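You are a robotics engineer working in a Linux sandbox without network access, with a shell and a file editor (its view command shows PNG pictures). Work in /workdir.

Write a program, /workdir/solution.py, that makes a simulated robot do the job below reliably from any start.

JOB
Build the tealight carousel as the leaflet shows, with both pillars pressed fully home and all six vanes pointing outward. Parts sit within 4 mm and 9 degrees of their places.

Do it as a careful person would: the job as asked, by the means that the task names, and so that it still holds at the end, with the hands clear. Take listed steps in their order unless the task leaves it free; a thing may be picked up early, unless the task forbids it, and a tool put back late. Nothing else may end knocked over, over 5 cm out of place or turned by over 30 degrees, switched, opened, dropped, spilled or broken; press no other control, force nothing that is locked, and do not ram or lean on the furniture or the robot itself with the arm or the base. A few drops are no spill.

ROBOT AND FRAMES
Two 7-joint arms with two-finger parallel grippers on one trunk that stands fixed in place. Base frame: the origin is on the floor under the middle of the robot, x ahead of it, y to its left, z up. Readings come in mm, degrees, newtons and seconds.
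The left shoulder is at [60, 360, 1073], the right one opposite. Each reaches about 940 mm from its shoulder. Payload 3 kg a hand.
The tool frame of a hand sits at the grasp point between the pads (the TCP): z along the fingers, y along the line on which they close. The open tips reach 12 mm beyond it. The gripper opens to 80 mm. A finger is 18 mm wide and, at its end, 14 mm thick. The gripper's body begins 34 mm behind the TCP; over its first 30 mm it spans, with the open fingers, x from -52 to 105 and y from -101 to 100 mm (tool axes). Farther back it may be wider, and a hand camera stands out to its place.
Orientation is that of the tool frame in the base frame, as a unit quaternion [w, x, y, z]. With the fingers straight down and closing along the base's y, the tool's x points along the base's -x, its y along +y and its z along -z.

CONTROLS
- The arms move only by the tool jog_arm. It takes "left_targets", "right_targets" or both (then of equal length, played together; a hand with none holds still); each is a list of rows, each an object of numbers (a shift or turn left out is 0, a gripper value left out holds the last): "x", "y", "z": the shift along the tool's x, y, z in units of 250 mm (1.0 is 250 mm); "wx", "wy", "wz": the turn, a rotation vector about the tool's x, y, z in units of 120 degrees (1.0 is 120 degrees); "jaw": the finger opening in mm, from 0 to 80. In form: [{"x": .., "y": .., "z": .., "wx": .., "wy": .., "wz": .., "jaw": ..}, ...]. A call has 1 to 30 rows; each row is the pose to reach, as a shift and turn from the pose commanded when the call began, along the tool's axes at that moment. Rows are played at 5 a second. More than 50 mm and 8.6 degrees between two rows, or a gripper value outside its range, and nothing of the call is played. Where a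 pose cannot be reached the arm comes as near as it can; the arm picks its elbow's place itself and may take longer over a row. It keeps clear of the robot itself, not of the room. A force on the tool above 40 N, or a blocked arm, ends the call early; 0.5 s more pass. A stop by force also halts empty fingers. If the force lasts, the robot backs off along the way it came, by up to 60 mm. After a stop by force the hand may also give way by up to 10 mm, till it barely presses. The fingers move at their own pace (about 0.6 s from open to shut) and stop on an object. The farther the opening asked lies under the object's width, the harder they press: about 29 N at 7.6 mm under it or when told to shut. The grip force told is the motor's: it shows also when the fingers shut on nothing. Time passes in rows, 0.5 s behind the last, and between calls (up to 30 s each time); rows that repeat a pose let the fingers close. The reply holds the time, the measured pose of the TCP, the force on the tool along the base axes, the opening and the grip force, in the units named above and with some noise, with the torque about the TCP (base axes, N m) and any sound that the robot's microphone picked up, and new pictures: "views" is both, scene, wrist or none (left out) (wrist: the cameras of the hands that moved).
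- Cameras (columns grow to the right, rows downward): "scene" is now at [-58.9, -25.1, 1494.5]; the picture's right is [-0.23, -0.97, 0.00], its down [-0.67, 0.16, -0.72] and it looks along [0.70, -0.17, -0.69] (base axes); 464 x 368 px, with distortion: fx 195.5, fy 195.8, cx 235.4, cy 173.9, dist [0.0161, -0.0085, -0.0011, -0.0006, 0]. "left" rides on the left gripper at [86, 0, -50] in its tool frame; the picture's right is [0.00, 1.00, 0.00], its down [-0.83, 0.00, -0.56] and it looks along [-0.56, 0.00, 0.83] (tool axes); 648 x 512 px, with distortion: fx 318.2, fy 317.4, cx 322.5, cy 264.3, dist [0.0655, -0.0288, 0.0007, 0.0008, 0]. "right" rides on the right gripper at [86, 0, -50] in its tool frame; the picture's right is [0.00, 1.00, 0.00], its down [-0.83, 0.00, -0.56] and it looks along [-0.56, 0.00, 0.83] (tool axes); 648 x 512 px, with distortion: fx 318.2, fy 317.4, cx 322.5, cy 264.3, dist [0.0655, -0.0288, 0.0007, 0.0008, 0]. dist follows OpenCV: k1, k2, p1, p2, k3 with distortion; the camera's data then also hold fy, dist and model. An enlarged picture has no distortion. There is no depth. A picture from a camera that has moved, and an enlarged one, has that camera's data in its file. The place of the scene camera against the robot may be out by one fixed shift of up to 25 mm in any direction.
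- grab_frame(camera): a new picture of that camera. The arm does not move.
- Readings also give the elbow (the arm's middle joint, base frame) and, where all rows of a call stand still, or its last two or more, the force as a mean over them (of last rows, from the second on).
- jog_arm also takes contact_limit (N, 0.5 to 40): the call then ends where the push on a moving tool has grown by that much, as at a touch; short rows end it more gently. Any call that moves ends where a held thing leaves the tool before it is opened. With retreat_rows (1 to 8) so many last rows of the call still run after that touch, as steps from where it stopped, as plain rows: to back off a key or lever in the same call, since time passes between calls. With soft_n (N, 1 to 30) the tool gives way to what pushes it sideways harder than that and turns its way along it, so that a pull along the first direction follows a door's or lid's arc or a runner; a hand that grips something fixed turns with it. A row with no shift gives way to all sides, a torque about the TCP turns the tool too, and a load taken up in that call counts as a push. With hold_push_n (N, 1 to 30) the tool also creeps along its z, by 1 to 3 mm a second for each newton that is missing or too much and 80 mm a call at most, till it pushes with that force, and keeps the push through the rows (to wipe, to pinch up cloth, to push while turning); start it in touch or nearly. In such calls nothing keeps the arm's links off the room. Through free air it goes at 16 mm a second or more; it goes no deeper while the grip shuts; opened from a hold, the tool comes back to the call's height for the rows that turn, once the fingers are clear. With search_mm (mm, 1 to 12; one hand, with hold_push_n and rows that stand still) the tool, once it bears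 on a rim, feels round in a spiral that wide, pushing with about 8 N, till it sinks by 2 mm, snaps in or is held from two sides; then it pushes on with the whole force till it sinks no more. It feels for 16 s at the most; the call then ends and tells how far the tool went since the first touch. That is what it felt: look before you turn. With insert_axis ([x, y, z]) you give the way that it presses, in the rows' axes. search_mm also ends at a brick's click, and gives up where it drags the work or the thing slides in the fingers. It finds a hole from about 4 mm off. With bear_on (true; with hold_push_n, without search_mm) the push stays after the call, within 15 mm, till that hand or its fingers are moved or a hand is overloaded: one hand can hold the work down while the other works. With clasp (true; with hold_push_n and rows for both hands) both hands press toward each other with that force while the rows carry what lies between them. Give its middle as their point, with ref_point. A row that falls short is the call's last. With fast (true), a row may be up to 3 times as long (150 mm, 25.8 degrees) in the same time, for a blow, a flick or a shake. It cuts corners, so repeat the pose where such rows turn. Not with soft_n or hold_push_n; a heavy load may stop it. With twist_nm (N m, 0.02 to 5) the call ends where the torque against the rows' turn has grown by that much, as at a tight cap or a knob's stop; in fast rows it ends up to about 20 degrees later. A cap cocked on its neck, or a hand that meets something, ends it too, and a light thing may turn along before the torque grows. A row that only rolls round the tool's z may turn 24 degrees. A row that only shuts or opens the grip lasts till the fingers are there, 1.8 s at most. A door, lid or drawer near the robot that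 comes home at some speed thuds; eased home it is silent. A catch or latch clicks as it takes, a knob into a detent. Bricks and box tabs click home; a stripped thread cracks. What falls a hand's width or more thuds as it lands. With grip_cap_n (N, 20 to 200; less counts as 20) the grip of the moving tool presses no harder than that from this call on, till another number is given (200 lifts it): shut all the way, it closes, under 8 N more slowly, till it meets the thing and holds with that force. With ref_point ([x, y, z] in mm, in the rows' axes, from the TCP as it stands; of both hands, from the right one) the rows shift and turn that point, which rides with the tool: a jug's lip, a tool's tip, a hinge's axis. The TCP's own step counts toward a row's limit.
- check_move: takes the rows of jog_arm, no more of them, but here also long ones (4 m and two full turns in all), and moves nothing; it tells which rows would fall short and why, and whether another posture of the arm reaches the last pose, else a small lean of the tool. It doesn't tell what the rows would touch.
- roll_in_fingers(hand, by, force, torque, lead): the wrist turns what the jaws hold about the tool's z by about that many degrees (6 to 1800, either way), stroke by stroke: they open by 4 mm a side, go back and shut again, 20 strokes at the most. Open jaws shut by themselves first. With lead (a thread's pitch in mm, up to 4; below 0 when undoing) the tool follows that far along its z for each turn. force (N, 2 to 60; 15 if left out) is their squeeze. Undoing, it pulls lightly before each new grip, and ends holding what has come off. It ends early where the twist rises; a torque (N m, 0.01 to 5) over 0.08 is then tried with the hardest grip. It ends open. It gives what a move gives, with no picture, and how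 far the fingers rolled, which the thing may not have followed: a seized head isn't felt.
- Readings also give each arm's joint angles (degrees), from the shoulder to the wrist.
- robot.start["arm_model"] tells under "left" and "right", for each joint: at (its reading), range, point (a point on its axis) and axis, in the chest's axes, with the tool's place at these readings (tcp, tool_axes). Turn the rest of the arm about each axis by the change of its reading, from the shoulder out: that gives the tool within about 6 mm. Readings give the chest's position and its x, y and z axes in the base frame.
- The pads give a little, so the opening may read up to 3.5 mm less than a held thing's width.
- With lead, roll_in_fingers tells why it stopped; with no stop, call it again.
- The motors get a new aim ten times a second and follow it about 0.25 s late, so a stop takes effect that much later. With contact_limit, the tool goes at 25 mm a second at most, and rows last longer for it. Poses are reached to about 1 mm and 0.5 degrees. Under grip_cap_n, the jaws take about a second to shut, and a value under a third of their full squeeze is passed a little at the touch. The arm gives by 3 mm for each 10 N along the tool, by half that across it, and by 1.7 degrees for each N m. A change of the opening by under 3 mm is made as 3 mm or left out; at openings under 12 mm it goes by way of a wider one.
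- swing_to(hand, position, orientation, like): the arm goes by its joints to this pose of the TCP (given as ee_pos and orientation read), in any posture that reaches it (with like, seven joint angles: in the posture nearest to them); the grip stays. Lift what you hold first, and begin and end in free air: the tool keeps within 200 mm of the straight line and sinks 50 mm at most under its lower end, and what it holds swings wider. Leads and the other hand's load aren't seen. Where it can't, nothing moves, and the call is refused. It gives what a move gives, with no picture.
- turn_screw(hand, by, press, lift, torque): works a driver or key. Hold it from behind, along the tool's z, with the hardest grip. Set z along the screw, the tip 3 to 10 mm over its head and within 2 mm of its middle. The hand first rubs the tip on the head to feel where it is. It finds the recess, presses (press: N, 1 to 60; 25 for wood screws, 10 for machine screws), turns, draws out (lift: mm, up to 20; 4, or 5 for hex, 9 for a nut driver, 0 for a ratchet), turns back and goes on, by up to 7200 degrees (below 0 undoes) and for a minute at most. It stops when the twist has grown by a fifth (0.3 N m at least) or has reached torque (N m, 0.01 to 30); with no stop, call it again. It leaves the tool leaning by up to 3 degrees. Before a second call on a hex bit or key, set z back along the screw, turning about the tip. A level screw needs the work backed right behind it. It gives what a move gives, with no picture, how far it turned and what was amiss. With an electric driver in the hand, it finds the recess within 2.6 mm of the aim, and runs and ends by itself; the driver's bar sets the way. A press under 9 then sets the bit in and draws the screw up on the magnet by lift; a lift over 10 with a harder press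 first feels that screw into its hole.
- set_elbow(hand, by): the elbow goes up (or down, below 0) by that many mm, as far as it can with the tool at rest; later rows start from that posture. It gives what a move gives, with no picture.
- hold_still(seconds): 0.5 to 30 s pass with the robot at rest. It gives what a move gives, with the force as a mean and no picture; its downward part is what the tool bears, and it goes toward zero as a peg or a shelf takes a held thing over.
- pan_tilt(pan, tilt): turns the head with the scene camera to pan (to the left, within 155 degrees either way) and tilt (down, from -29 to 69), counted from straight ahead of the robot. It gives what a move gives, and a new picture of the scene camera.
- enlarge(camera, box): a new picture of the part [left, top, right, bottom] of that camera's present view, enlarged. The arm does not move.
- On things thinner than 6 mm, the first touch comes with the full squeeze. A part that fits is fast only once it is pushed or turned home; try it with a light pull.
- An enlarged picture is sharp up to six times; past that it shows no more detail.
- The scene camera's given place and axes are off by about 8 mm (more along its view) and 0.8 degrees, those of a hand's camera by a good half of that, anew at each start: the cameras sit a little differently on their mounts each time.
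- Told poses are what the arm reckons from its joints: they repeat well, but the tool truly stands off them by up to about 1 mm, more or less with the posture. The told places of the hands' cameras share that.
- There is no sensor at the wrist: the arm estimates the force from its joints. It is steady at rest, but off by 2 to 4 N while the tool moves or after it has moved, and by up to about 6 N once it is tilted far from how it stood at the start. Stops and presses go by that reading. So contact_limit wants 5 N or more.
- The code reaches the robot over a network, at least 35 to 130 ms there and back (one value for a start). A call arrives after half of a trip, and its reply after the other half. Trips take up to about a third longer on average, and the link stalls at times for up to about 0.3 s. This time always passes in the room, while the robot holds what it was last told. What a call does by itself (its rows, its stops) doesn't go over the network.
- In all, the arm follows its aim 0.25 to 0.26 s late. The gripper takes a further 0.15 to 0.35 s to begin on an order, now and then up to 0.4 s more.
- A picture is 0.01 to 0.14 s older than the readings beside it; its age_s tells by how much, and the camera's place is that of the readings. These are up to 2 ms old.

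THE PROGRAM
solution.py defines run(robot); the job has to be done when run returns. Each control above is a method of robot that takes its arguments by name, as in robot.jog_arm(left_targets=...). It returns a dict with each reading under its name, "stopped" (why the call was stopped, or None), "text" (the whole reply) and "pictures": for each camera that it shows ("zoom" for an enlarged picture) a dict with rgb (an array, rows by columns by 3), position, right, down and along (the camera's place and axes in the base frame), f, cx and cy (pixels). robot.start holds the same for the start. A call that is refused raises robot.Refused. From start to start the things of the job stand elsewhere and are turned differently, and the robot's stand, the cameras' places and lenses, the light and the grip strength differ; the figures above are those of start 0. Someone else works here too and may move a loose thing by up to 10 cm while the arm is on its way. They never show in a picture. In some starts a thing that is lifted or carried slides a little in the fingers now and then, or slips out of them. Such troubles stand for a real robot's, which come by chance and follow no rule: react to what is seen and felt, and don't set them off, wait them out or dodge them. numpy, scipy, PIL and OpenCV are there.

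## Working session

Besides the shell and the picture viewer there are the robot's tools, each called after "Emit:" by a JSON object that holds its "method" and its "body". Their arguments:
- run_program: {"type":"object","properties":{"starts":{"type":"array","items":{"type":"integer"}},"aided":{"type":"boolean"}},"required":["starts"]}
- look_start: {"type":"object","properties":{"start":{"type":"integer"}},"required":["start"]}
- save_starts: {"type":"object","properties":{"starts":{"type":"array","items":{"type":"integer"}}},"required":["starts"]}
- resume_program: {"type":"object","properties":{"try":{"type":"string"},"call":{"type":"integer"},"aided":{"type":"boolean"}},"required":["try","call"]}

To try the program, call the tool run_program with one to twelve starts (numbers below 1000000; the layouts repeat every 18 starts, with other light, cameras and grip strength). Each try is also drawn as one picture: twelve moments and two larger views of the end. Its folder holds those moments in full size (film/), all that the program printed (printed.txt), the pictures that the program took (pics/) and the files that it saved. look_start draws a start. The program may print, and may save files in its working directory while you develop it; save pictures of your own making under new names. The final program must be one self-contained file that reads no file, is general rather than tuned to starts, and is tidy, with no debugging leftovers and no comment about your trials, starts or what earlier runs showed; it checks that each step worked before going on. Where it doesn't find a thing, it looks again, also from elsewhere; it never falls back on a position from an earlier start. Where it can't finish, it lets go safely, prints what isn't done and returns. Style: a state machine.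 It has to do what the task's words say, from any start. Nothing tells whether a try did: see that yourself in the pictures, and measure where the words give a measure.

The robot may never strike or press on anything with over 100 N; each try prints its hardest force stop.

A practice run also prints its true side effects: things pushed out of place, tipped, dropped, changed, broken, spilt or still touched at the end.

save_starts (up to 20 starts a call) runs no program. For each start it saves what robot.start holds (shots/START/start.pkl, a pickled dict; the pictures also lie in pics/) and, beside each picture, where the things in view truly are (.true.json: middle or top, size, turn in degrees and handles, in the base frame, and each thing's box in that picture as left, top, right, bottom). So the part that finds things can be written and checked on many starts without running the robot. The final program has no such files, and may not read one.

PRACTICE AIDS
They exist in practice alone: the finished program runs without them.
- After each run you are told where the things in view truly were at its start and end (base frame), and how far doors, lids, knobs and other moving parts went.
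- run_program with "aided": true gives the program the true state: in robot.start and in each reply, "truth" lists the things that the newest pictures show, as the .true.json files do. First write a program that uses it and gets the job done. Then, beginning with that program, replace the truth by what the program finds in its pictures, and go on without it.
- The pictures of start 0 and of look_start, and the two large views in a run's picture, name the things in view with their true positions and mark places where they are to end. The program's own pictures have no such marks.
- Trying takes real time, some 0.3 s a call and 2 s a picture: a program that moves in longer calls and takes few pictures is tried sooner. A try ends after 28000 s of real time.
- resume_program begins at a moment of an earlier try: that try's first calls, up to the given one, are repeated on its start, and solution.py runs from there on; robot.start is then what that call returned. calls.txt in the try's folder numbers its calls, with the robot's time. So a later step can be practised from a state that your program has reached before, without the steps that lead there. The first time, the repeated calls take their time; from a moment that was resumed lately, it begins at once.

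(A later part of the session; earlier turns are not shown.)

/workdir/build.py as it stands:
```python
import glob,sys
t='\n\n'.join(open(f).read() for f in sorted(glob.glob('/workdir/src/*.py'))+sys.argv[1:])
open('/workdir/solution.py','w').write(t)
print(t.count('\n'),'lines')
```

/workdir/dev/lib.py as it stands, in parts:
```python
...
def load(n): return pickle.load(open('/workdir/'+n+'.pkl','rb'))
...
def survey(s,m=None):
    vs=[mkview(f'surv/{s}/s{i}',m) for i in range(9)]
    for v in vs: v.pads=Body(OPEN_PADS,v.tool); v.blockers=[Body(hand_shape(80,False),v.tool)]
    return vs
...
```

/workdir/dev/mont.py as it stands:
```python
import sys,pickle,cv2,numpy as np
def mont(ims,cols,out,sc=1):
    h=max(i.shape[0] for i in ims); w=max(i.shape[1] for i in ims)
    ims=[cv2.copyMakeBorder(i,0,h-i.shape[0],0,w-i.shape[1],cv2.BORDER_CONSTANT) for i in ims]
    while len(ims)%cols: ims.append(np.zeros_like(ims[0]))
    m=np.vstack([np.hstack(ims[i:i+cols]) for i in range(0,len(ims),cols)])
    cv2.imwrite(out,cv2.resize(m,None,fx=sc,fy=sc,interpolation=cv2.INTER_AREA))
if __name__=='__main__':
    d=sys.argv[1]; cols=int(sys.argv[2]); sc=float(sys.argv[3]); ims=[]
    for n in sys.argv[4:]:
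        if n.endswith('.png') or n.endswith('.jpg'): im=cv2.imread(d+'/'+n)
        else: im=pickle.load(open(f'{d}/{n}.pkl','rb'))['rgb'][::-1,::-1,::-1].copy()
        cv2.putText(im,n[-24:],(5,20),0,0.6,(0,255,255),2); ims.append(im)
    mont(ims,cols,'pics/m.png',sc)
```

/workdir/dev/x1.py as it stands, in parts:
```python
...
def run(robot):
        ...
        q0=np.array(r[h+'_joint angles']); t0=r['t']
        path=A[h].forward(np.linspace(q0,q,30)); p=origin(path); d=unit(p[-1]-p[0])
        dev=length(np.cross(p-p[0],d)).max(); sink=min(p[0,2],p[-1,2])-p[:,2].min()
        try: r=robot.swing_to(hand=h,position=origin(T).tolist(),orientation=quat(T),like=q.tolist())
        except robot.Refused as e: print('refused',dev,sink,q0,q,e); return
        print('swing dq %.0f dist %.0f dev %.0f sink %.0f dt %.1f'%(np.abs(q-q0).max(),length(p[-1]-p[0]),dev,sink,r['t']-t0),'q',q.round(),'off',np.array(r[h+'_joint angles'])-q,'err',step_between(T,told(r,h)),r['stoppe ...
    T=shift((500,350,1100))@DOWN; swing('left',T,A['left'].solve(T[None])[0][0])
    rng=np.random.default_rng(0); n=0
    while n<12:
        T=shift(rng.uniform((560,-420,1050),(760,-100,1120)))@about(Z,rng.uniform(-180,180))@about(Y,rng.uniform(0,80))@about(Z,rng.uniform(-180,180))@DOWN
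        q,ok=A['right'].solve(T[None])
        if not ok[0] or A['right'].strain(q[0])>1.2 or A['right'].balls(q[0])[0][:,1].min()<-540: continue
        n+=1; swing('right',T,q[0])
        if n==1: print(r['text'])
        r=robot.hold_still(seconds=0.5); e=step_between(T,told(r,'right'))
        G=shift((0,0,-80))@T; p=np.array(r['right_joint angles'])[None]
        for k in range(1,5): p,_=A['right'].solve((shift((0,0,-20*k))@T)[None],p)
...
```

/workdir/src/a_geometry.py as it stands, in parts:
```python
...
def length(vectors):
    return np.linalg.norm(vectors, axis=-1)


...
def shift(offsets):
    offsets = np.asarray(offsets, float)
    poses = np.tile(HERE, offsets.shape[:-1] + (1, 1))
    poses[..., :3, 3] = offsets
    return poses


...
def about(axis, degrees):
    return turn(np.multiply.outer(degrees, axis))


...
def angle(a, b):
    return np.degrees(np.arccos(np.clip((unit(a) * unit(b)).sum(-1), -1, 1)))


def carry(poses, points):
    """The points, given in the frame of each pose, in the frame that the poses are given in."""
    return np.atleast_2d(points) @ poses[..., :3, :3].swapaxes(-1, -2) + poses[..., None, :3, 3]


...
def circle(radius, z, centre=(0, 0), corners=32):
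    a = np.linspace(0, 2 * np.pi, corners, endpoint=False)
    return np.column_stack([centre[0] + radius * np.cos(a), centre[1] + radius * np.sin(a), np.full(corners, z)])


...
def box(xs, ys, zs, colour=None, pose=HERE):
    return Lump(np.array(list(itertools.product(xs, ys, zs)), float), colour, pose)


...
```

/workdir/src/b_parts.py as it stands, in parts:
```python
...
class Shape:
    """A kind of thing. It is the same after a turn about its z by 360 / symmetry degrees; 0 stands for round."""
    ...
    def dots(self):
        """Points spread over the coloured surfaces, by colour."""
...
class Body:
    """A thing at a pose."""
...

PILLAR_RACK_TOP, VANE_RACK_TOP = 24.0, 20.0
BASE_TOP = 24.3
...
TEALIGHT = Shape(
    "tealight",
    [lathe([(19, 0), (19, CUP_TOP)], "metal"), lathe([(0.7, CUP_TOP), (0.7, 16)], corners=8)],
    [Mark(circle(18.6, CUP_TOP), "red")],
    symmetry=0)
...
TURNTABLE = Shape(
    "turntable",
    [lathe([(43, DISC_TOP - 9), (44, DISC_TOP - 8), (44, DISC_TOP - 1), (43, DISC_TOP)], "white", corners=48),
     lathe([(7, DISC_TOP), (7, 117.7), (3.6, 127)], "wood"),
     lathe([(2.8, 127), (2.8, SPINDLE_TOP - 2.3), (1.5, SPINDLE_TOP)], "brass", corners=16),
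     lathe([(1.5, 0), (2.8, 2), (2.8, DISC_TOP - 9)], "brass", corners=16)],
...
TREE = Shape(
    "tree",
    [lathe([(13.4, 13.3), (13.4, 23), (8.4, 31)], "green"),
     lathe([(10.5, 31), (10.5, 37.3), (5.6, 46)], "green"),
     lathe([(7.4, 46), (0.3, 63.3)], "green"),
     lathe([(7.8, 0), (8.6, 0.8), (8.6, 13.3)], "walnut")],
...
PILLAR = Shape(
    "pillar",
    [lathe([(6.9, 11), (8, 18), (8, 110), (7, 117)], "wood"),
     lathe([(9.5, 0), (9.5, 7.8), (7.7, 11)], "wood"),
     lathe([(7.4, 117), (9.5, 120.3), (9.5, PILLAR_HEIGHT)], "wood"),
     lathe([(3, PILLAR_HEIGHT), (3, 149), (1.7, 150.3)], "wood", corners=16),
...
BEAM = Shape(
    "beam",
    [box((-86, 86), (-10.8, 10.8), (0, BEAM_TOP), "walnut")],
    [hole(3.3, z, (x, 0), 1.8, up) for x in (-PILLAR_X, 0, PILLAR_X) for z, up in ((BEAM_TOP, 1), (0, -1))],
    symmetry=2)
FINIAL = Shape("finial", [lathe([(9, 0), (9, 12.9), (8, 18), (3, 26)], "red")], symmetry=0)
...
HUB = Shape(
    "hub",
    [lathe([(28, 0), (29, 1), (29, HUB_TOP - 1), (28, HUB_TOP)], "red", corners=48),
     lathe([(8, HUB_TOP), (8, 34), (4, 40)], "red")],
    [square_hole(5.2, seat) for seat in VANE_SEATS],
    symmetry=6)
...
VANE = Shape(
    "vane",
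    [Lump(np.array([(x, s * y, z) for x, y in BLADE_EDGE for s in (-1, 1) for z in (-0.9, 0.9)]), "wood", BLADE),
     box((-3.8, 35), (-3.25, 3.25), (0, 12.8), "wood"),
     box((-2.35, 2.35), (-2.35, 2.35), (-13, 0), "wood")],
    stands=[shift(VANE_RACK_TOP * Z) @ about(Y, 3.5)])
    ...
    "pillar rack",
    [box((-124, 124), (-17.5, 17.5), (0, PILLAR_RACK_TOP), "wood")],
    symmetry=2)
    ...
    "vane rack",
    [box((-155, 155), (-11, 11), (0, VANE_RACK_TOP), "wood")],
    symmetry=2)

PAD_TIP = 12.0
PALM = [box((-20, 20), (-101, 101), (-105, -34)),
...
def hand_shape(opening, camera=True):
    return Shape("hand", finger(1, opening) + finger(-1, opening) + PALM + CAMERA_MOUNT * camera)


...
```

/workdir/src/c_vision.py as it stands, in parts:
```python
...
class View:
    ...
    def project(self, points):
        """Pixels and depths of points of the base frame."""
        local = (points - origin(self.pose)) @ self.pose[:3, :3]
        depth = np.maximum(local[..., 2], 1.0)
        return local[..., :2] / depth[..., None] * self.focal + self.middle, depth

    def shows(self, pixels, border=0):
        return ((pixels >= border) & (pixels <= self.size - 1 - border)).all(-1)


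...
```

```bash
cd /workdir && head -60 runs/010_start0/printed.txt | cut -c1-260
```

```text
swing dq 33 dist 281 dev 22 sink 0 dt 2.7 q [  0. -20.   1. 136.   0.  64.   1.] off [ 0.3  0.1 -0.2 -0.2 -0.1  0.1  0. ] err [ 0.3 -0.6  0.   0.   0.  -0.1] None
swing dq 75 dist 242 dev 27 sink 0 dt 2.5 q [-19.  19.   1. 103.  76.  72.  47.] off [ 0.7 -0.2 -0.3 -0.1  0.4  0.1 -0. ] err [ 0.9  6.   3.1  0.  -0.2  0.3] None
t: 5.2
left_ee_pos: [500.3, 350.0, 1100.0]
left_orientation: [0.0, 0.001, 1.0, 0.0]
left_ft_force: [-2.2, 0.2, -0.7]
left_torque: [-0.06, -0.17, -0.09]
left_width: 80.0
left_gripper_force: 0.0
left_joint angles: [0.7, -19.8, 0.6, 135.4, 0.2, 64.5, 1.1]
left_elbow: [30.1, 359.0, 1398.2]
right_ee_pos: [732.4, -403.3, 1104.2]
right_orientation: [-0.232, 0.637, 0.521, 0.518]
right_ft_force: [3.2, -0.1, -1.2]
right_torque: [-0.16, 0.0, 0.21]
right_width: 80.0
right_gripper_force: 0.1
right_joint angles: [-18.5, 18.6, 0.6, 102.9, 76.0, 72.2, 47.1]
right_elbow: [229.9, -416.0, 1346.0]
the right wrist leant on something, up to 22 N
chest position: [0.1, 0.8, 1073.0]
chest axes: [[1.0, 0.0, 0.0], [0.0, 1.0, -0.0008], [0.0, 0.0008, 1.0]]
head pan, tilt: [-13.5, 43.6]
   settled [ 0.7  6.1  3.1  0.2 -0.3  0.3] jog off [ 0.3 -3.3 -0.  -0.5 -1.1  0.9  3.8] err [ 1.1  5.5 40.5  0.1 -0.2  0.3] stopped in row 3 (right hand): the arm was blocked; the commanded pose is now the measured one
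swing dq 40 dist 169 dev 24 sink 0 dt 1.9 q [  4.  -5.   0. 136.  86.  32.  15.] off [-9.7 -0.1  9.4 -0.1  0.2  0.9  0.1] err [0.3 0.1 0.3 0.  0.1 0.2] None
   settled [0.5 0.2 0.4 0.  0.1 0.2] jog off [ 0.1 -0.1 -0.3  0.1 -0.3  0.3  0.3] err [-0.6 -0.2  0.2  0.   0.1  0.2] None
swing dq 122 dist 80 dev 94 sink 31 dt 3.6 q [ 18.  29.  -2.  83. -36.  90.  12.] off [ 1.9  0.2 -2.6 -0.1  1.  -0.2 -0.6] err [ 0.2 -0.3  0.6 -0.2  0.   0. ] None
   settled [ 0.  -0.1  0.4 -0.2  0.   0. ] jog off [-1.6  0.1  2.1 -0.3 -1.1  0.6  0.5] err [ 0.   0.  -0.5 -0.2  0.   0. ] None
swing dq 179 dist 30 dev 6 sink 3 dt 5.0 q [   6.    6.    1.  113.  -18.   49. -167.] off [-6.1  0.   6.3 -0.1 -1.3  0.2  0.9] err [ 0.1  0.2 -0.1 -0.3 -0.1 -0.1] None
   settled [ 0.2  0.3 -0.2 -0.3 -0.1 -0.2] jog off [ 4.9 -0.1 -5.   0.2  1.1 -0.3 -0.5] err [-0.1  0.3  0.1 -0.3 -0.1 -0.1] None
swing dq 97 dist 190 dev 56 sink 34 dt 3.0 q [   4.   -1.    1.  128.   79.   72. -145.] off [-3.6 -0.   3.6 -0.1 -0.2  0.1  0.2] err [ 0.1 -0.3  0.  -0.2  0.1  0. ] None
   settled [-0.  -0.1  0.  -0.2 -0.   0.2] jog off [-0.1  0.  -0.1 -0.1 -0.3  0.1  0.1] err [ 0.1 -0.2 -0.1 -0.1 -0.   0.3] None
swing dq 214 dist 224 dev 55 sink 36 dt 5.8 q [  3.   1.   0. 118. -21.  59.  69.] off [-2.8  0.   2.8 -0.1 -0.1  0.2  0. ] err [-0.4 -0.4 -0.  -0.   0.2  0. ] None
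   settled [-0.4 -0.4 -0.1  0.   0.2  0.1] jog off [ 0.   0.1 -0.1 -0.1  0.   0.3 -0.1] err [-0.  -0.4 -0.  -0.   0.2  0. ] None
swing dq 154 dist 32 dev 7 sink 0 dt 4.4 q [  4.  20.   0.  91. -10.  91. -85.] off [-2.6  0.   3.  -0.  -0.8  0.1  0.5] err [ 0.1 -0.2 -0.1  0.1 -0.  -0. ] None
   settled [ 0.1 -0.2 -0.1  0.1 -0.  -0. ] jog off [ 2.  -0.1 -2.4 -0.   1.  -0.1 -0.7] err [ 0.4 -0.   0.1  0.1 -0.  -0. ] None
swing dq 45 dist 244 dev 19 sink 2 dt 1.9 q [   8.   47.    7.   50.   29.  120. -130.] off [-0.8 -0.   1.6  0.2 -0.9 -0.2  0.5] err [-0.3  0.5  0.2 -0.1  0.1 -0.1] None
   settled [-0.3  0.4  0.1 -0.   0.1 -0. ] jog off [-0.4  0.   0.8  0.2 -0.5 -0.1  0.3] err [-0.5  0.5 -0.5 -0.   0.1 -0. ] None
swing dq 159 dist 64 dev 30 sink 20 dt 4.5 q [ 33.   9.   4. 105. -39.  78.  30.] off [ 1.6  0.  -1.7 -0.   0.1  0.1 -0.1] err [-0.1  0.3 -0.1 -0.   0.  -0.1] None
   settled [-0.2  0.3  0.  -0.   0.  -0.1] jog off [-0.2  0.1  0.2  0.  -0.1  0.1  0.1] err [ 0.1 -0.2 -0.6 -0.   0.  -0.1] None
swing dq 51 dist 177 dev 7 sink 3 dt 2.0 q [10. 17. -0. 87. -5. 97. 80.] off [ 2.3 -0.2 -2.8  0.2  0.7 -0.3 -0.4] err [ 0.3 -0.2 -0.   0.  -0.2 -0. ] None
   settled [ 0.   0.   0.1  0.  -0.2  0.1] jog off [ 0.  -0.1 -0.1  0.1 -0.  -0.1 -0. ] err [ 0.3  0.2 -0.  -0.1 -0.1  0.1] None
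swing dq 44 dist 141 dev 20 sink 0 dt 1.8 q [-13.  37.   3.  72.  40.  93.  41.] off [-1.5  0.1  2.2  0.1 -1.  -0.4  0.5] err [-0.   0.   0.3  0.1 -0.  -0.1] None
   settled [-0.  -0.2 -0.2  0.1  0.1  0. ] jog off [-0.1 -0.   0.   0.1  0.1 -0.   0. ] err [ 0.1  0.2 -0.6  0.1 -0.  -0.1] None
swing dq 229 dist 240 dev 39 sink 34 dt 6.1 q [  26.   16.    5.  103.  -37.   69. -188.] off [-0.4 -0.2  0.4  0.2 -0.5 -0.1  0. ] err [-0.1 -0.1  0.5 -0.1 -0.1  0.2] None
   settled [-0.1 -0.2  0.3 -0.1 -0.2  0.1] jog off [-0.4  0.   0.4  0.1 -0.2 -0.1  0.2] err [ 0.2 -0.3 -0.3  0.2 -0.1 -0.1] None
swing dq 194 dist 171 dev 7 sink 2 dt 5.4 q [  5.   8.   1. 114.  -0.  59.   6.] off [ 4.2 -0.2 -4.4  0.3  0.9 -0.4 -0.7] err [-0.2  0.  -0.4  0.2 -0.2  0. ] None
Traceback (most recent call last):
  File "solution.py", line 859, in run
    t=time.process_time(); z=robot.enlarge(camera='right',box=b); p=z['pictures']['zoom']; print(b,{k:(v if k!='rgb' else v.shape) for k,v in p.items()},z['t']); pickle.dump(p,open('z%d.pkl'%b[2],'wb'))
                                                                                                                                                         ~^^^^^
KeyError: 't'
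```

```bash
cd /workdir && sed -i "s/while n<12/while n<0/; s/,z\['t'\])/,z['text'][:300])/" dev/x1.py && python3 build.py dev/x1.py
```

```text
874 lines
```

Emit:
{"method": "run_program", "body": {"starts": [0]}}

```text
start 0: the program ran to its end; ended at 46 s after 29 calls; force stops 0; side effects: none; picture: runs/011_start0/film.png
truly, at the start (base frame, mm): carousel base middle [802.0, -254.0, 755.0], turned -94.0 degrees; scented tealight middle [701.0, 109.0, 748.0], turned 33.0 degrees; scented tealight middle [748.0, 41.0, 748.0], turned 115.0 degrees; scented tealight middle [675.0, -94.0, 748.0], turned 69.0 degrees; scented tealight middle [593.0, -102.0, 748.0], turned 77.0 degrees; finial middle [647.0, -279.0, 753.0], turned 134.0 degrees; fir tree middle [688.0, 31.0, 772.0], turned -124.0 degrees; finial middle [659.0, -461.0, 753.0], turned 107.0 degrees; fir tree middle [854.0, 57.0, 772.0], turned 159.0 degrees; turntable middle [873.0, -137.0, 833.0], turned -87.0 degrees; cross beam middle [600.0, -245.0, 745.0], turned -90.0 degrees; rotor hub middle [615.0, 105.0, 760.0], turned -40.0 degrees; vane middle [648.0, -203.0, 750.0], turned 65.0 degrees; vane middle [724.0, -570.0, 750.0], turned -18.0 degrees; vane middle [724.0, -454.0, 764.0], turned -90.0 degrees; vane middle [776.0, -454.0, 764.0], turned -90.0 degrees
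truly, at the end (base frame, mm): carousel base middle [802.0, -254.0, 755.0], turned -94.0 degrees; scented tealight middle [701.0, 109.0, 748.0], turned 33.0 degrees; scented tealight middle [748.0, 41.0, 748.0], turned 115.0 degrees; scented tealight middle [675.0, -94.0, 748.0], turned 69.0 degrees; scented tealight middle [593.0, -102.0, 748.0], turned 77.0 degrees; finial middle [647.0, -279.0, 753.0], turned 134.0 degrees; fir tree middle [688.0, 31.0, 772.0], turned -124.0 degrees; finial middle [659.0, -461.0, 753.0], turned 107.0 degrees; fir tree middle [854.0, 57.0, 772.0], turned 159.0 degrees; turntable middle [873.0, -137.0, 833.0], turned -87.0 degrees; cross beam middle [600.0, -245.0, 745.0], turned -90.0 degrees; rotor hub middle [615.0, 105.0, 760.0], turned -40.0 degrees; vane middle [648.0, -203.0, 750.0], turned 65.0 degrees; vane middle [724.0, -570.0, 750.0], turned -18.0 degrees; vane middle [724.0, -454.0, 764.0], turned -90.0 degrees; vane middle [776.0, -454.0, 764.0], turned -90.0 degrees
.8  0.2  0.7 -0.3 -0.1  0.2 -0.2] err [ 0.7  0.3  0.1 -0.1 -0.1 -0.1] None
90 crossed every row is in reach ['stopped', 'text', 'every row is in reach', 'pictures']
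[ 4.9 16.6 25.7 -4.1 -0.9  0.4] None t: 13.9
left_ee_pos: [624.9, -63.4, 1085.7]
left_orientation: [-0.288, -0.643, 0.643, -0.3]
left_ft_force: [-3.7, 19.8, 20.2]
left_torque: [-2.65, -0.04, 0.38]
left_width: 19.9
left_gripper_force: 0.1
left_joint angles: [21.8, 17.8, 9.4, 102.6, 57.4, 46.3, 83.4]
left_elbow: [216.9, 283.0, 1348.9]
ri
swing dq 76 dist 211 dev 7 sink 0 dt 2.6 q [ 15.  -7.   3. 122.   0.  65.  18.] off [ 1.4  0.1 -1.3  0.  -0.3 -0.2  0.1] err [ 0.4  0.1 -0.6  0.1 -0.2  0. ] None
swing dq 66 dist 8 dev 9 sink 5 dt 2.3 q [  6.  14.   4. 117.  84.  73.  51.] off [-1.3 -0.   1.3  0.  -0.3 -0.3  0.2] err [ 0.  -0.4  0.1 -0.2  0.1  0. ] None
swing dq 85 dist 161 dev 42 sink 23 dt 2.8 q [ 10.  12.   4. 115.  85.  70.  55.] off [ 2.6 -0.  -2.9  0.   0.5  0.5 -0.3] err [ 0.  -0.   0.1 -0.1 -0.2  0. ] None
150 every row is in reach ['stopped', 'text', 'every row is in reach', 'pictures']
[-0.3 13.8  3.8 -0.1 -0.2  0. ] None t: 25.8
left_ee_pos: [619.7, -66.2, 1063.8]
left_orientation: [-0.43, -0.56, 0.561, -0.432]
left_ft_force: [-4.8, 6.5, -3.3]
left_torque: [-0.46, -0.08, 0.91]
left_width: 20.0
left_gripper_force: 0.2
left_joint angles: [17.0, 21.4, 10.5, 107.0, 91.5, 57.6, 54.0]
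left_elbow: [238.0, 289.8, 1338.0]
ri
swing dq 84 dist 161 dev 42 sink 22 dt 2.8 q [ 15.  -7.   3. 122.   0.  65.  18.] off [-3.1  0.1  3.1 -0.1  0.3  0.1 -0.4] err [-0.1  0.   0.   0.1  0.  -0.2] None
swing dq 161 dist 7 dev 6 sink 3 dt 4.5 q [  12.    9.    4.  115.   60.   58. -110.] off [-0.9  0.   0.9 -0.1 -0.4 -0.2  0.3] err [-0.1  0.6  0.1 -0.2  0.   0.1] None
swing dq 114 dist 192 dev 14 sink 0 dt 3.5 q [ 17.   7.   4. 107.  56.  59. -97.] off [-3.5  0.2  3.7 -0.2 -0.3 -0.   0.1] err [ 0.4  0.1 -0.2 -0.2  0.1 -0.2] None
100 cams out every row is in reach ['stopped', 'text', 'every row is in reach', 'pictures']
[ 1.  12.8 10.8 -0.1  0.  -0.1] None t: 41.1
left_ee_pos: [621.0, -67.2, 1070.8]
left_orientation: [0.299, 0.641, 0.64, -0.3]
left_ft_force: [-3.2, 9.8, 0.2]
left_torque: [-0.46, 0.01, 0.47]
left_width: 19.9
left_gripper_force: 0.0
left_joint angles: [22.6, 18.9, 8.8, 103.1, 59.9, 46.5, -98.7]
left_elbow: [221.1, 279.0, 1346.0]
right_e
swing dq 115 dist 195 dev 14 sink 0 dt 3.5 q [ 15.  -7.   3. 122.   0.  65.  18.] off [-0.7 -0.   0.6  0.   0.2 -0.1 -0.1] err [ 0.   0.5 -0.4 -0.1  0.   0.1] None
```

```bash
cd /workdir && head -14 runs/011_start0/printed.txt | cut -c1-900; python3 dev/mont.py runs/011_start0 2 1 z648 g; ls runs/011_start0/pics
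```

```text
swing dq 33 dist 281 dev 22 sink 0 dt 2.7 q [  0. -20.   1. 136.   0.  64.   1.] off [ 0.5  0.1 -0.3 -0.1 -0.1  0.1  0.1] err [ 0.2 -0.8  0.1  0.   0.  -0.1] None
swing dq 26 dist 134 dev 5 sink 0 dt 1.7 q [  5.   8.   1. 114.  -0.  59.   6.] off [-3.2  0.   3.4 -0.1 -0.5  0.2  0.4] err [-0.1  0.3  0.3  0.   0.1  0. ] None
[0, 0, 648, 512] {'position': array([ 553.1, -299.2, 1090.2]), 'right': array([ 0.,  1., -0.]), 'down': array([ 0.8, -0. ,  0.6]), 'along': array([ 0.6, -0. , -0.8]), 'f': 327.0, 'cx': 323.3, 'cy': 265.4, 'age_s': 0.025, 'rgb': (513, 648, 3)} 1.03 times; it has an f, cx and cy of its own
[0, 0, 647, 511] {'position': array([ 553.2, -299.1, 1090.3]), 'right': array([ 0.,  1., -0.]), 'down': array([ 0.8, -0. ,  0.6]), 'along': array([ 0.6, -0. , -0.8]), 'f': 327.7, 'cx': 323.8, 'cy': 265.8, 'age_s': 0.039, 'rgb': (513, 648, 3)} 1.03 times; it has an f, cx and cy of its own
[100, 100, 424, 356] {'position': array([ 553.2, -299. , 1090.2]), 'right': array([ 0.,  1., -0.]), 'down': array([ 0.8, -0. ,  0.6]), 'along': array([ 0.6, -0. , -0.8]), 'f': 644.6, 'cx': 442.1, 'cy': 328.5, 'age_s': 0.029, 'rgb': (513, 648, 3)} 2.03 times; it has an f, cx and cy of its own
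[200, 200, 400, 400] {'position': array([ 553.2, -299. , 1090.2]), 'right': array([ 0.,  1., -0.]), 'down': array([ 0.8, -0. ,  0.6]), 'along': array([ 0.6, -0. , -0.8]), 'f': 821.7, 'cx': 381.2, 'cy': 166.1, 'age_s': 0.043, 'rgb': (513, 648, 3)} 2.58 times; it has an f, cx and cy of its own
[200, 200, 260, 300] {'position': array([ 553.2, -299. , 1090.2]), 'right': array([ 0.,  1., -0.]), 'down': array([ 0.8, -0. ,  0.6]), 'along': array([ 0.6, -0. , -0.8]), 'f': 1635.4, 'cx': 796.1, 'cy': 329.7, 'age_s': 0.023, 'rgb': (513, 648, 3)} 5.14 times; it has an f, cx and cy of its own
{'position': array([ 553.2, -299. , 1090.1]), 'right': array([ 0.,  1., -0.]), 'down': array([ 0.8, -0. ,  0.6]), 'along': array([ 0.6, -0. , -0.8]), 'f': 318.2, 'cx': 322.5, 'cy': 264.3, 'fy': 317.4, 'dist': array([ 0.1, -0. ,  0. ,  0. ,  0. ]), 'model': 'radial', 'age_s': 0.037, 'rgb': (512, 648, 3)}
swing dq 55 dist 213 dev 11 sink 1 dt 2.5 q [ 13.   9.   3. 115.  54.  56. -15.] off [-2.8  0.   3.1 -0.1 -0.8 -0.4  0.6] err [ 0.5  0.4  0.5 -0.3  0.  -0.1] None
swing dq 88 dist 356 dev 19 sink 0 dt 3.6 q [ 19.   8.   4. 105.  49.  58.  89.] off [-0.8  0.2  0.7 -0.3 -0.1  0.2 -0.2] err [ 0.7  0.3  0.1 -0.1 -0.1 -0.1] None
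90 crossed every row is in reach ['stopped', 'text', 'every row is in reach', 'pictures']
[ 4.9 16.6 25.7 -4.1 -0.9  0.4] None t: 13.9
left_ee_pos: [624.9, -63.4, 1085.7]
left_orientation: [-0.288, -0.643, 0.643, -0.3]
000_left.json
000_left.png
000_right.json
000_right.png
000_scene.json
000_scene.png
003_zoom.json
003_zoom.png
004_zoom.json
004_zoom.png
005_zoom.json
005_zoom.png
006_zoom.json
006_zoom.png
007_zoom.json
007_zoom.png
008_right.json
008_right.png
015_left.json
015_left.png
015_scene.json
015_scene.png
023_left.json
023_left.png
023_scene.json
023_scene.png
031_left.json
031_left.png
031_scene.json
031_scene.png
```

View /workdir/runs/011_start0/film.png

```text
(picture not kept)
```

```bash
cd /workdir
python3 - <<'E'
import re
p='/workdir/src/b_parts.py'; s=open(p).read()
s=s.replace("PILLAR_RACK_TOP, VANE_RACK_TOP = 24.0, 20.0","RACK_TOP = 23.8").replace("PILLAR_RACK_TOP","RACK_TOP").replace("VANE_RACK_TOP","RACK_TOP")
s=s.replace("box((-124, 124), (-17.5, 17.5)","box((-124.6, 124.6), (-17.6, 17.6)").replace("box((-155, 155), (-11, 11)","box((-149, 149), (-11.3, 11.3)")
s=s.replace('''PAD_TIP = 12.0''','''# What stands fixed around the kit, counted from the middle of the pillar rack's underside.
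BENCH = Shape("bench", [box((-250, 500), (-622, 1200), (-40, 0))])
LEAFLET = shift((147, 0, 0)) @ about(Y, 15.0)
SURROUNDINGS = Shape("surroundings", [
    box((-900, 500), (-700, -628), (-700, 900)),
    box((330, 500), (-700, 1200), (0, 900)),
    box((0, 40), (-432, -13), (0, 310), pose=LEAFLET),
    box((0, 40), (193, 620), (0, 310), pose=LEAFLET),
    box((-121, 106), (163, 207), (0, 33)),
    box((-112, -92), (175, 195), (33, 58)),
    box((-62, 25), (171, 199), (33, 88)),
    box((50, 90), (166, 204), (33, 128)),
    box((-115, 125), (262, 1200), (0, 110)),
    box((-205, -115), (250, 1200), (0, 35))])

PAD_TIP = 12.0''')
open(p,'w').write(s)
E
cat >> dev/lib.py <<'E'
def wire(view,bodies,sc=1.0):
    im=np.clip(view.rgb[...,::-1]*1.2,0,255).astype('u1'); im=cv2.resize(im,None,fx=sc,fy=sc,interpolation=cv2.INTER_CUBIC)
    for b in bodies:
        for l in b.shape.lumps:
            for e in l.edges:
                P=carry(b.pose,np.linspace(e[0],e[1],max(2,int(length(e[0]-e[1])/3)))); u,d=view.project(P)
                for x,y in u[(d>30)&view.shows(u)]: cv2.circle(im,(int((x+.5)*sc),int((y+.5)*sc)),0,(255,0,255),-1)
    return im[::-1,::-1].copy()
E
cat > dev/v2.py <<'E'
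exec(open('/workdir/dev/lib.py').read())
cal=pickle.load(open('dev/cal18.pkl','rb'))
ims=[]
for s,i in ((8,3),(8,4),(8,5),(8,7),(8,8),(12,1)):
    v=survey(s,cal[s][0])[i]; P=shift((795,-25+50*(s==12),740)); ims.append(wire(v,[Body(SURROUNDINGS,P),Body(BENCH,P)]))
mont(ims,3,'pics/m.png',1)
E
python3 dev/v2.py
```

```text
(no output)
```

View /workdir/pics/m.png

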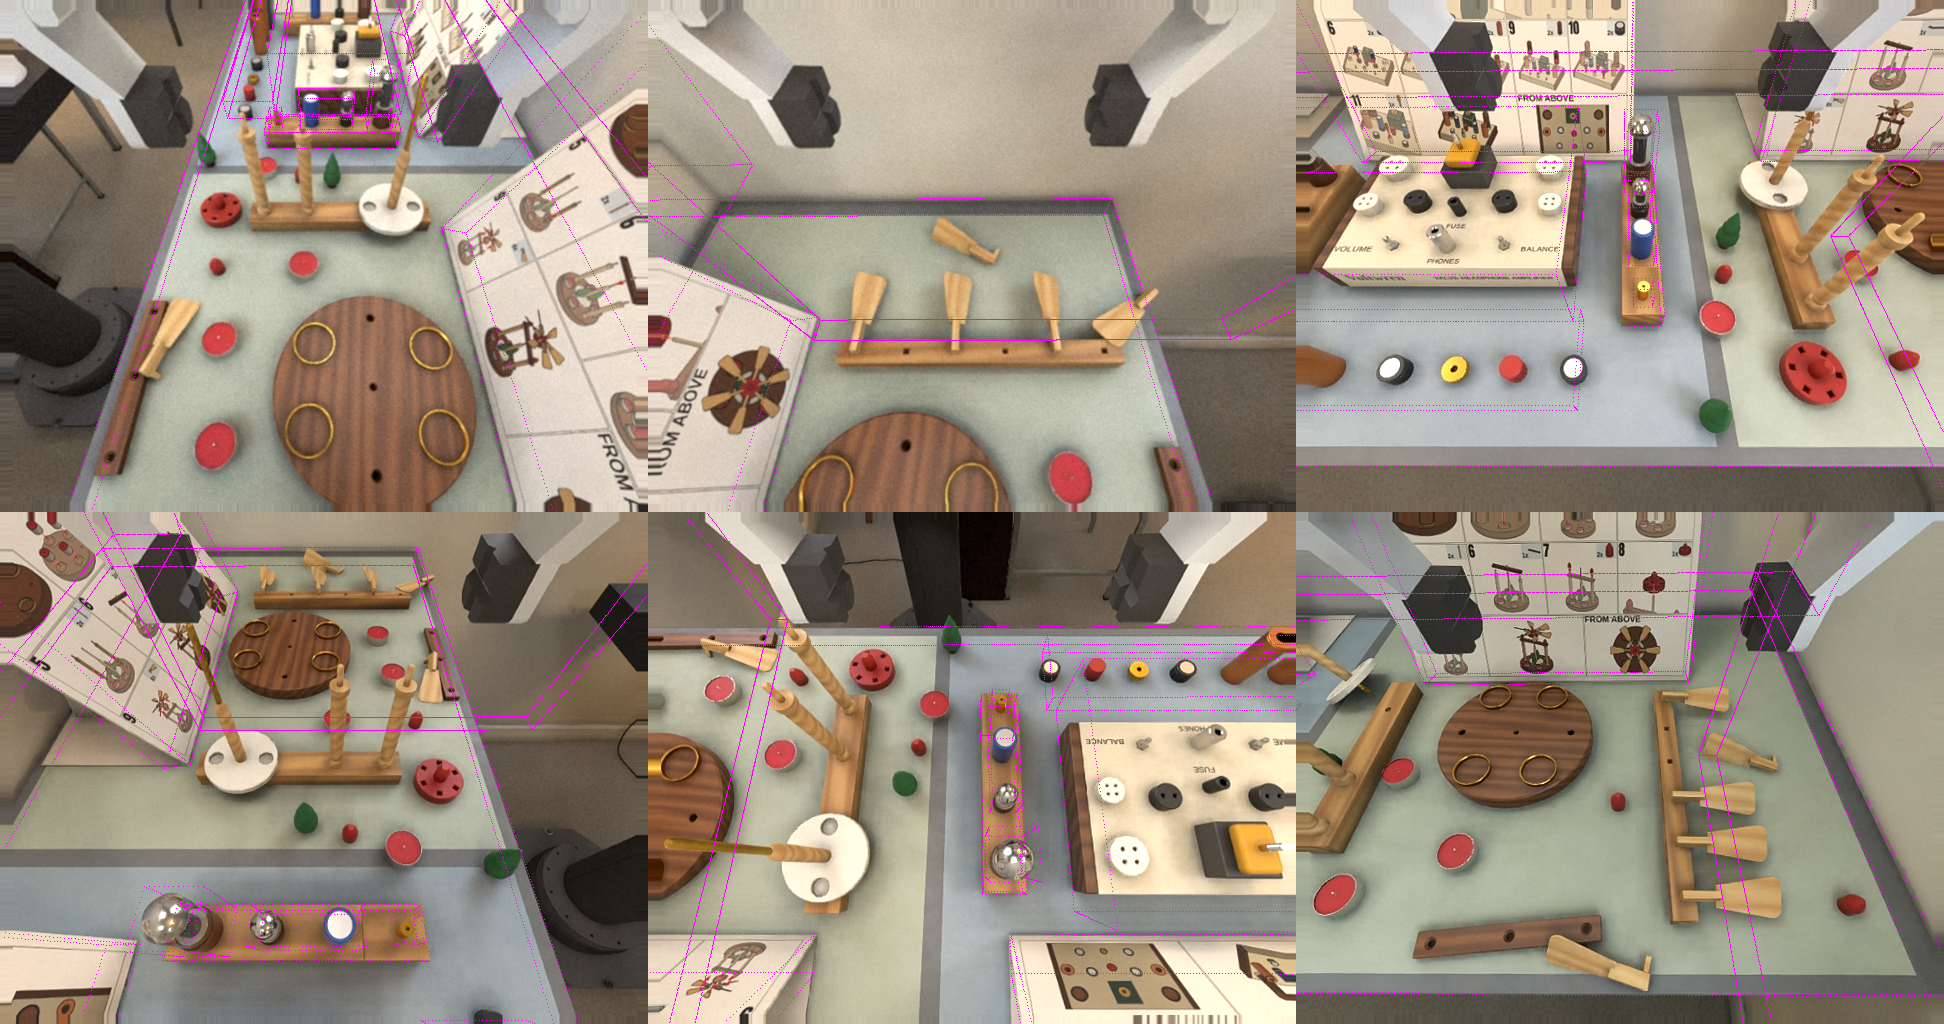

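```bash
cd /workdir && cat > dev/v2.py <<'E'
exec(open('/workdir/dev/lib.py').read())
cal=pickle.load(open('dev/cal18.pkl','rb'))
ims=[]
for s,i in ((8,3),(8,4),(8,7),(8,8)):
    v=survey(s,cal[s][0])[i]; P=shift((795,-25+50*(s==12),740))
    ims.append(wire(v,[Body(Shape('l',[box((0,0.1),(-432,-13),(0,300),pose=shift((147,0,0))@about(Y,a)) for a in(10.,15.,20.,25.)]),P)]))
mont(ims,2,'pics/m.png',1)
E
python3 dev/v2.py
```

```text
(no output)
```

View /workdir/pics/m.png

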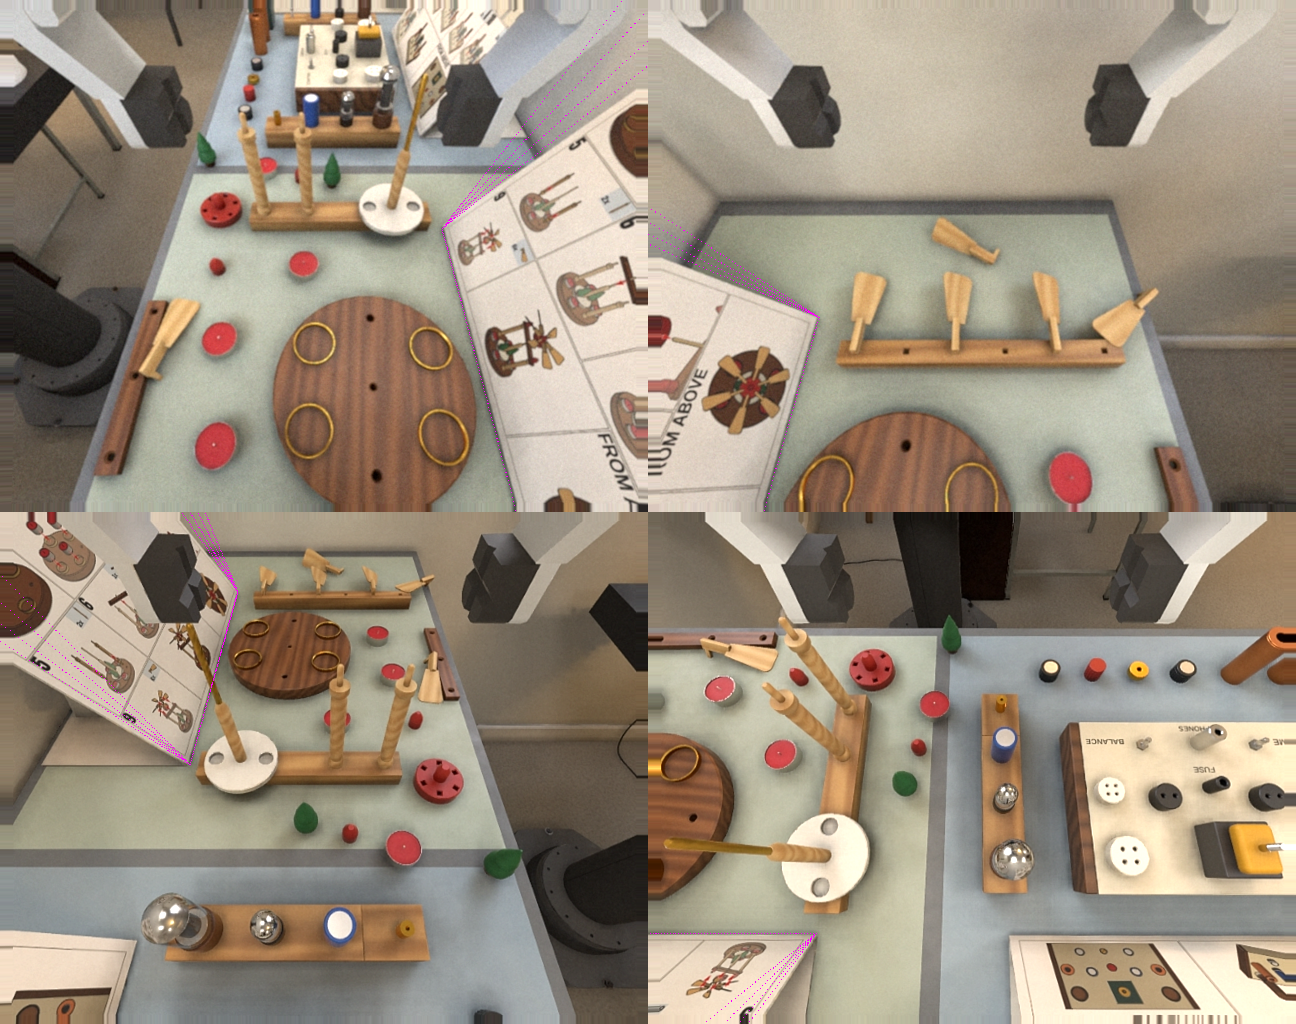

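```bash
cd /workdir && python3 - <<'E'
p='/workdir/src/b_parts.py'; s=open(p).read()
s=s.replace("about(Y, 15.0)","about(Y, 24.0)").replace("(0, 310), pose=LEAFLET","(0, 400), pose=LEAFLET")
s=s.replace("box((-121, 106), (163, 207), (0, 33)),",'box((-121, 106), (163, 207), (0, 33), "wood"),')
open(p,'w').write(s)
E
cat > dev/t10.py <<'E'
exec(open('/workdir/dev/lib.py').read())
for S in (VANE,TURNTABLE,TREE,HUB,PILLAR,TEALIGHT,FINIAL,BEAM): print(S.name,[(round(angle(r[:3,2],Z)),round(carry(r,S.centre)[0,2],1),r[2,:3].round(2).tolist() if S is VANE else '') for r in S.rests],{k:len(v) for k,v in S.dots.items()},[len(c.points) for c in S.clouds])
print([len(c.points) for c in hand_shape(40).clouds])
E
python3 dev/t10.py
```

```text
vane [(3, np.float64(22.6), [-0.06, 0.0, 1.0]), (30, np.float64(5.7), [-0.19, -0.46, 0.87]), (133, np.float64(10.2), [0.0, 0.73, -0.69]), (62, np.float64(8.9), [0.0, -0.88, 0.47]), (84, np.float64(10.0), [0.14, -0.99, 0.1]), (151, np.float64(10.5), [-0.12, 0.47, -0.88]), (90, np.float64(46.8), [1.0, 0.0, 0.0]), (90, np.float64(46.8), [-1.0, 0.0, 0.0])] {'wood': 64} [282, 362, 104]
turntable [(0, np.float64(105.0), ''), (103, np.float64(26.0), ''), (30, np.float64(92.1), ''), (0, np.float64(105.0), ''), (180, np.float64(105.0), '')] {'white': 32, 'wood': 14, 'brass': 16} [420, 248, 84, 144]
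tree [(0, np.float64(31.6), ''), (101, np.float64(11.4), ''), (180, np.float64(31.6), ''), (0, np.float64(31.6), '')] {'green': 42, 'walnut': 21} [498, 416, 164, 340]
hub [(0, np.float64(20.0), ''), (135, np.float64(17.0), ''), (90, np.float64(28.9), ''), (180, np.float64(20.0), ''), (0, np.float64(20.0), '')] {'red': 64} [448, 400]
pillar [(0, np.float64(90.0), ''), (90, np.float64(9.5), ''), (180, np.float64(84.1), ''), (0, np.float64(84.0), '')] {'wood': 64} [244, 296, 340, 144, 148]
tealight [(0, np.float64(8.0), ''), (180, np.float64(8.0), ''), (90, np.float64(18.9), ''), (0, np.float64(8.0), '')] {'red': 64} [552, 8]
finial [(0, np.float64(13.0), ''), (101, np.float64(8.8), ''), (0, np.float64(13.0), ''), (122, np.float64(9.4), ''), (180, np.float64(13.0), '')] {'red': 64} [431]
beam [(0, np.float64(5.0), ''), (0, np.float64(5.0), ''), (90, np.float64(10.8), ''), (180, np.float64(5.0), '')] {'walnut': 64} [160]
[416, 394, 440, 416, 394, 406, 380, 818, 700, 580, 818, 388]
```

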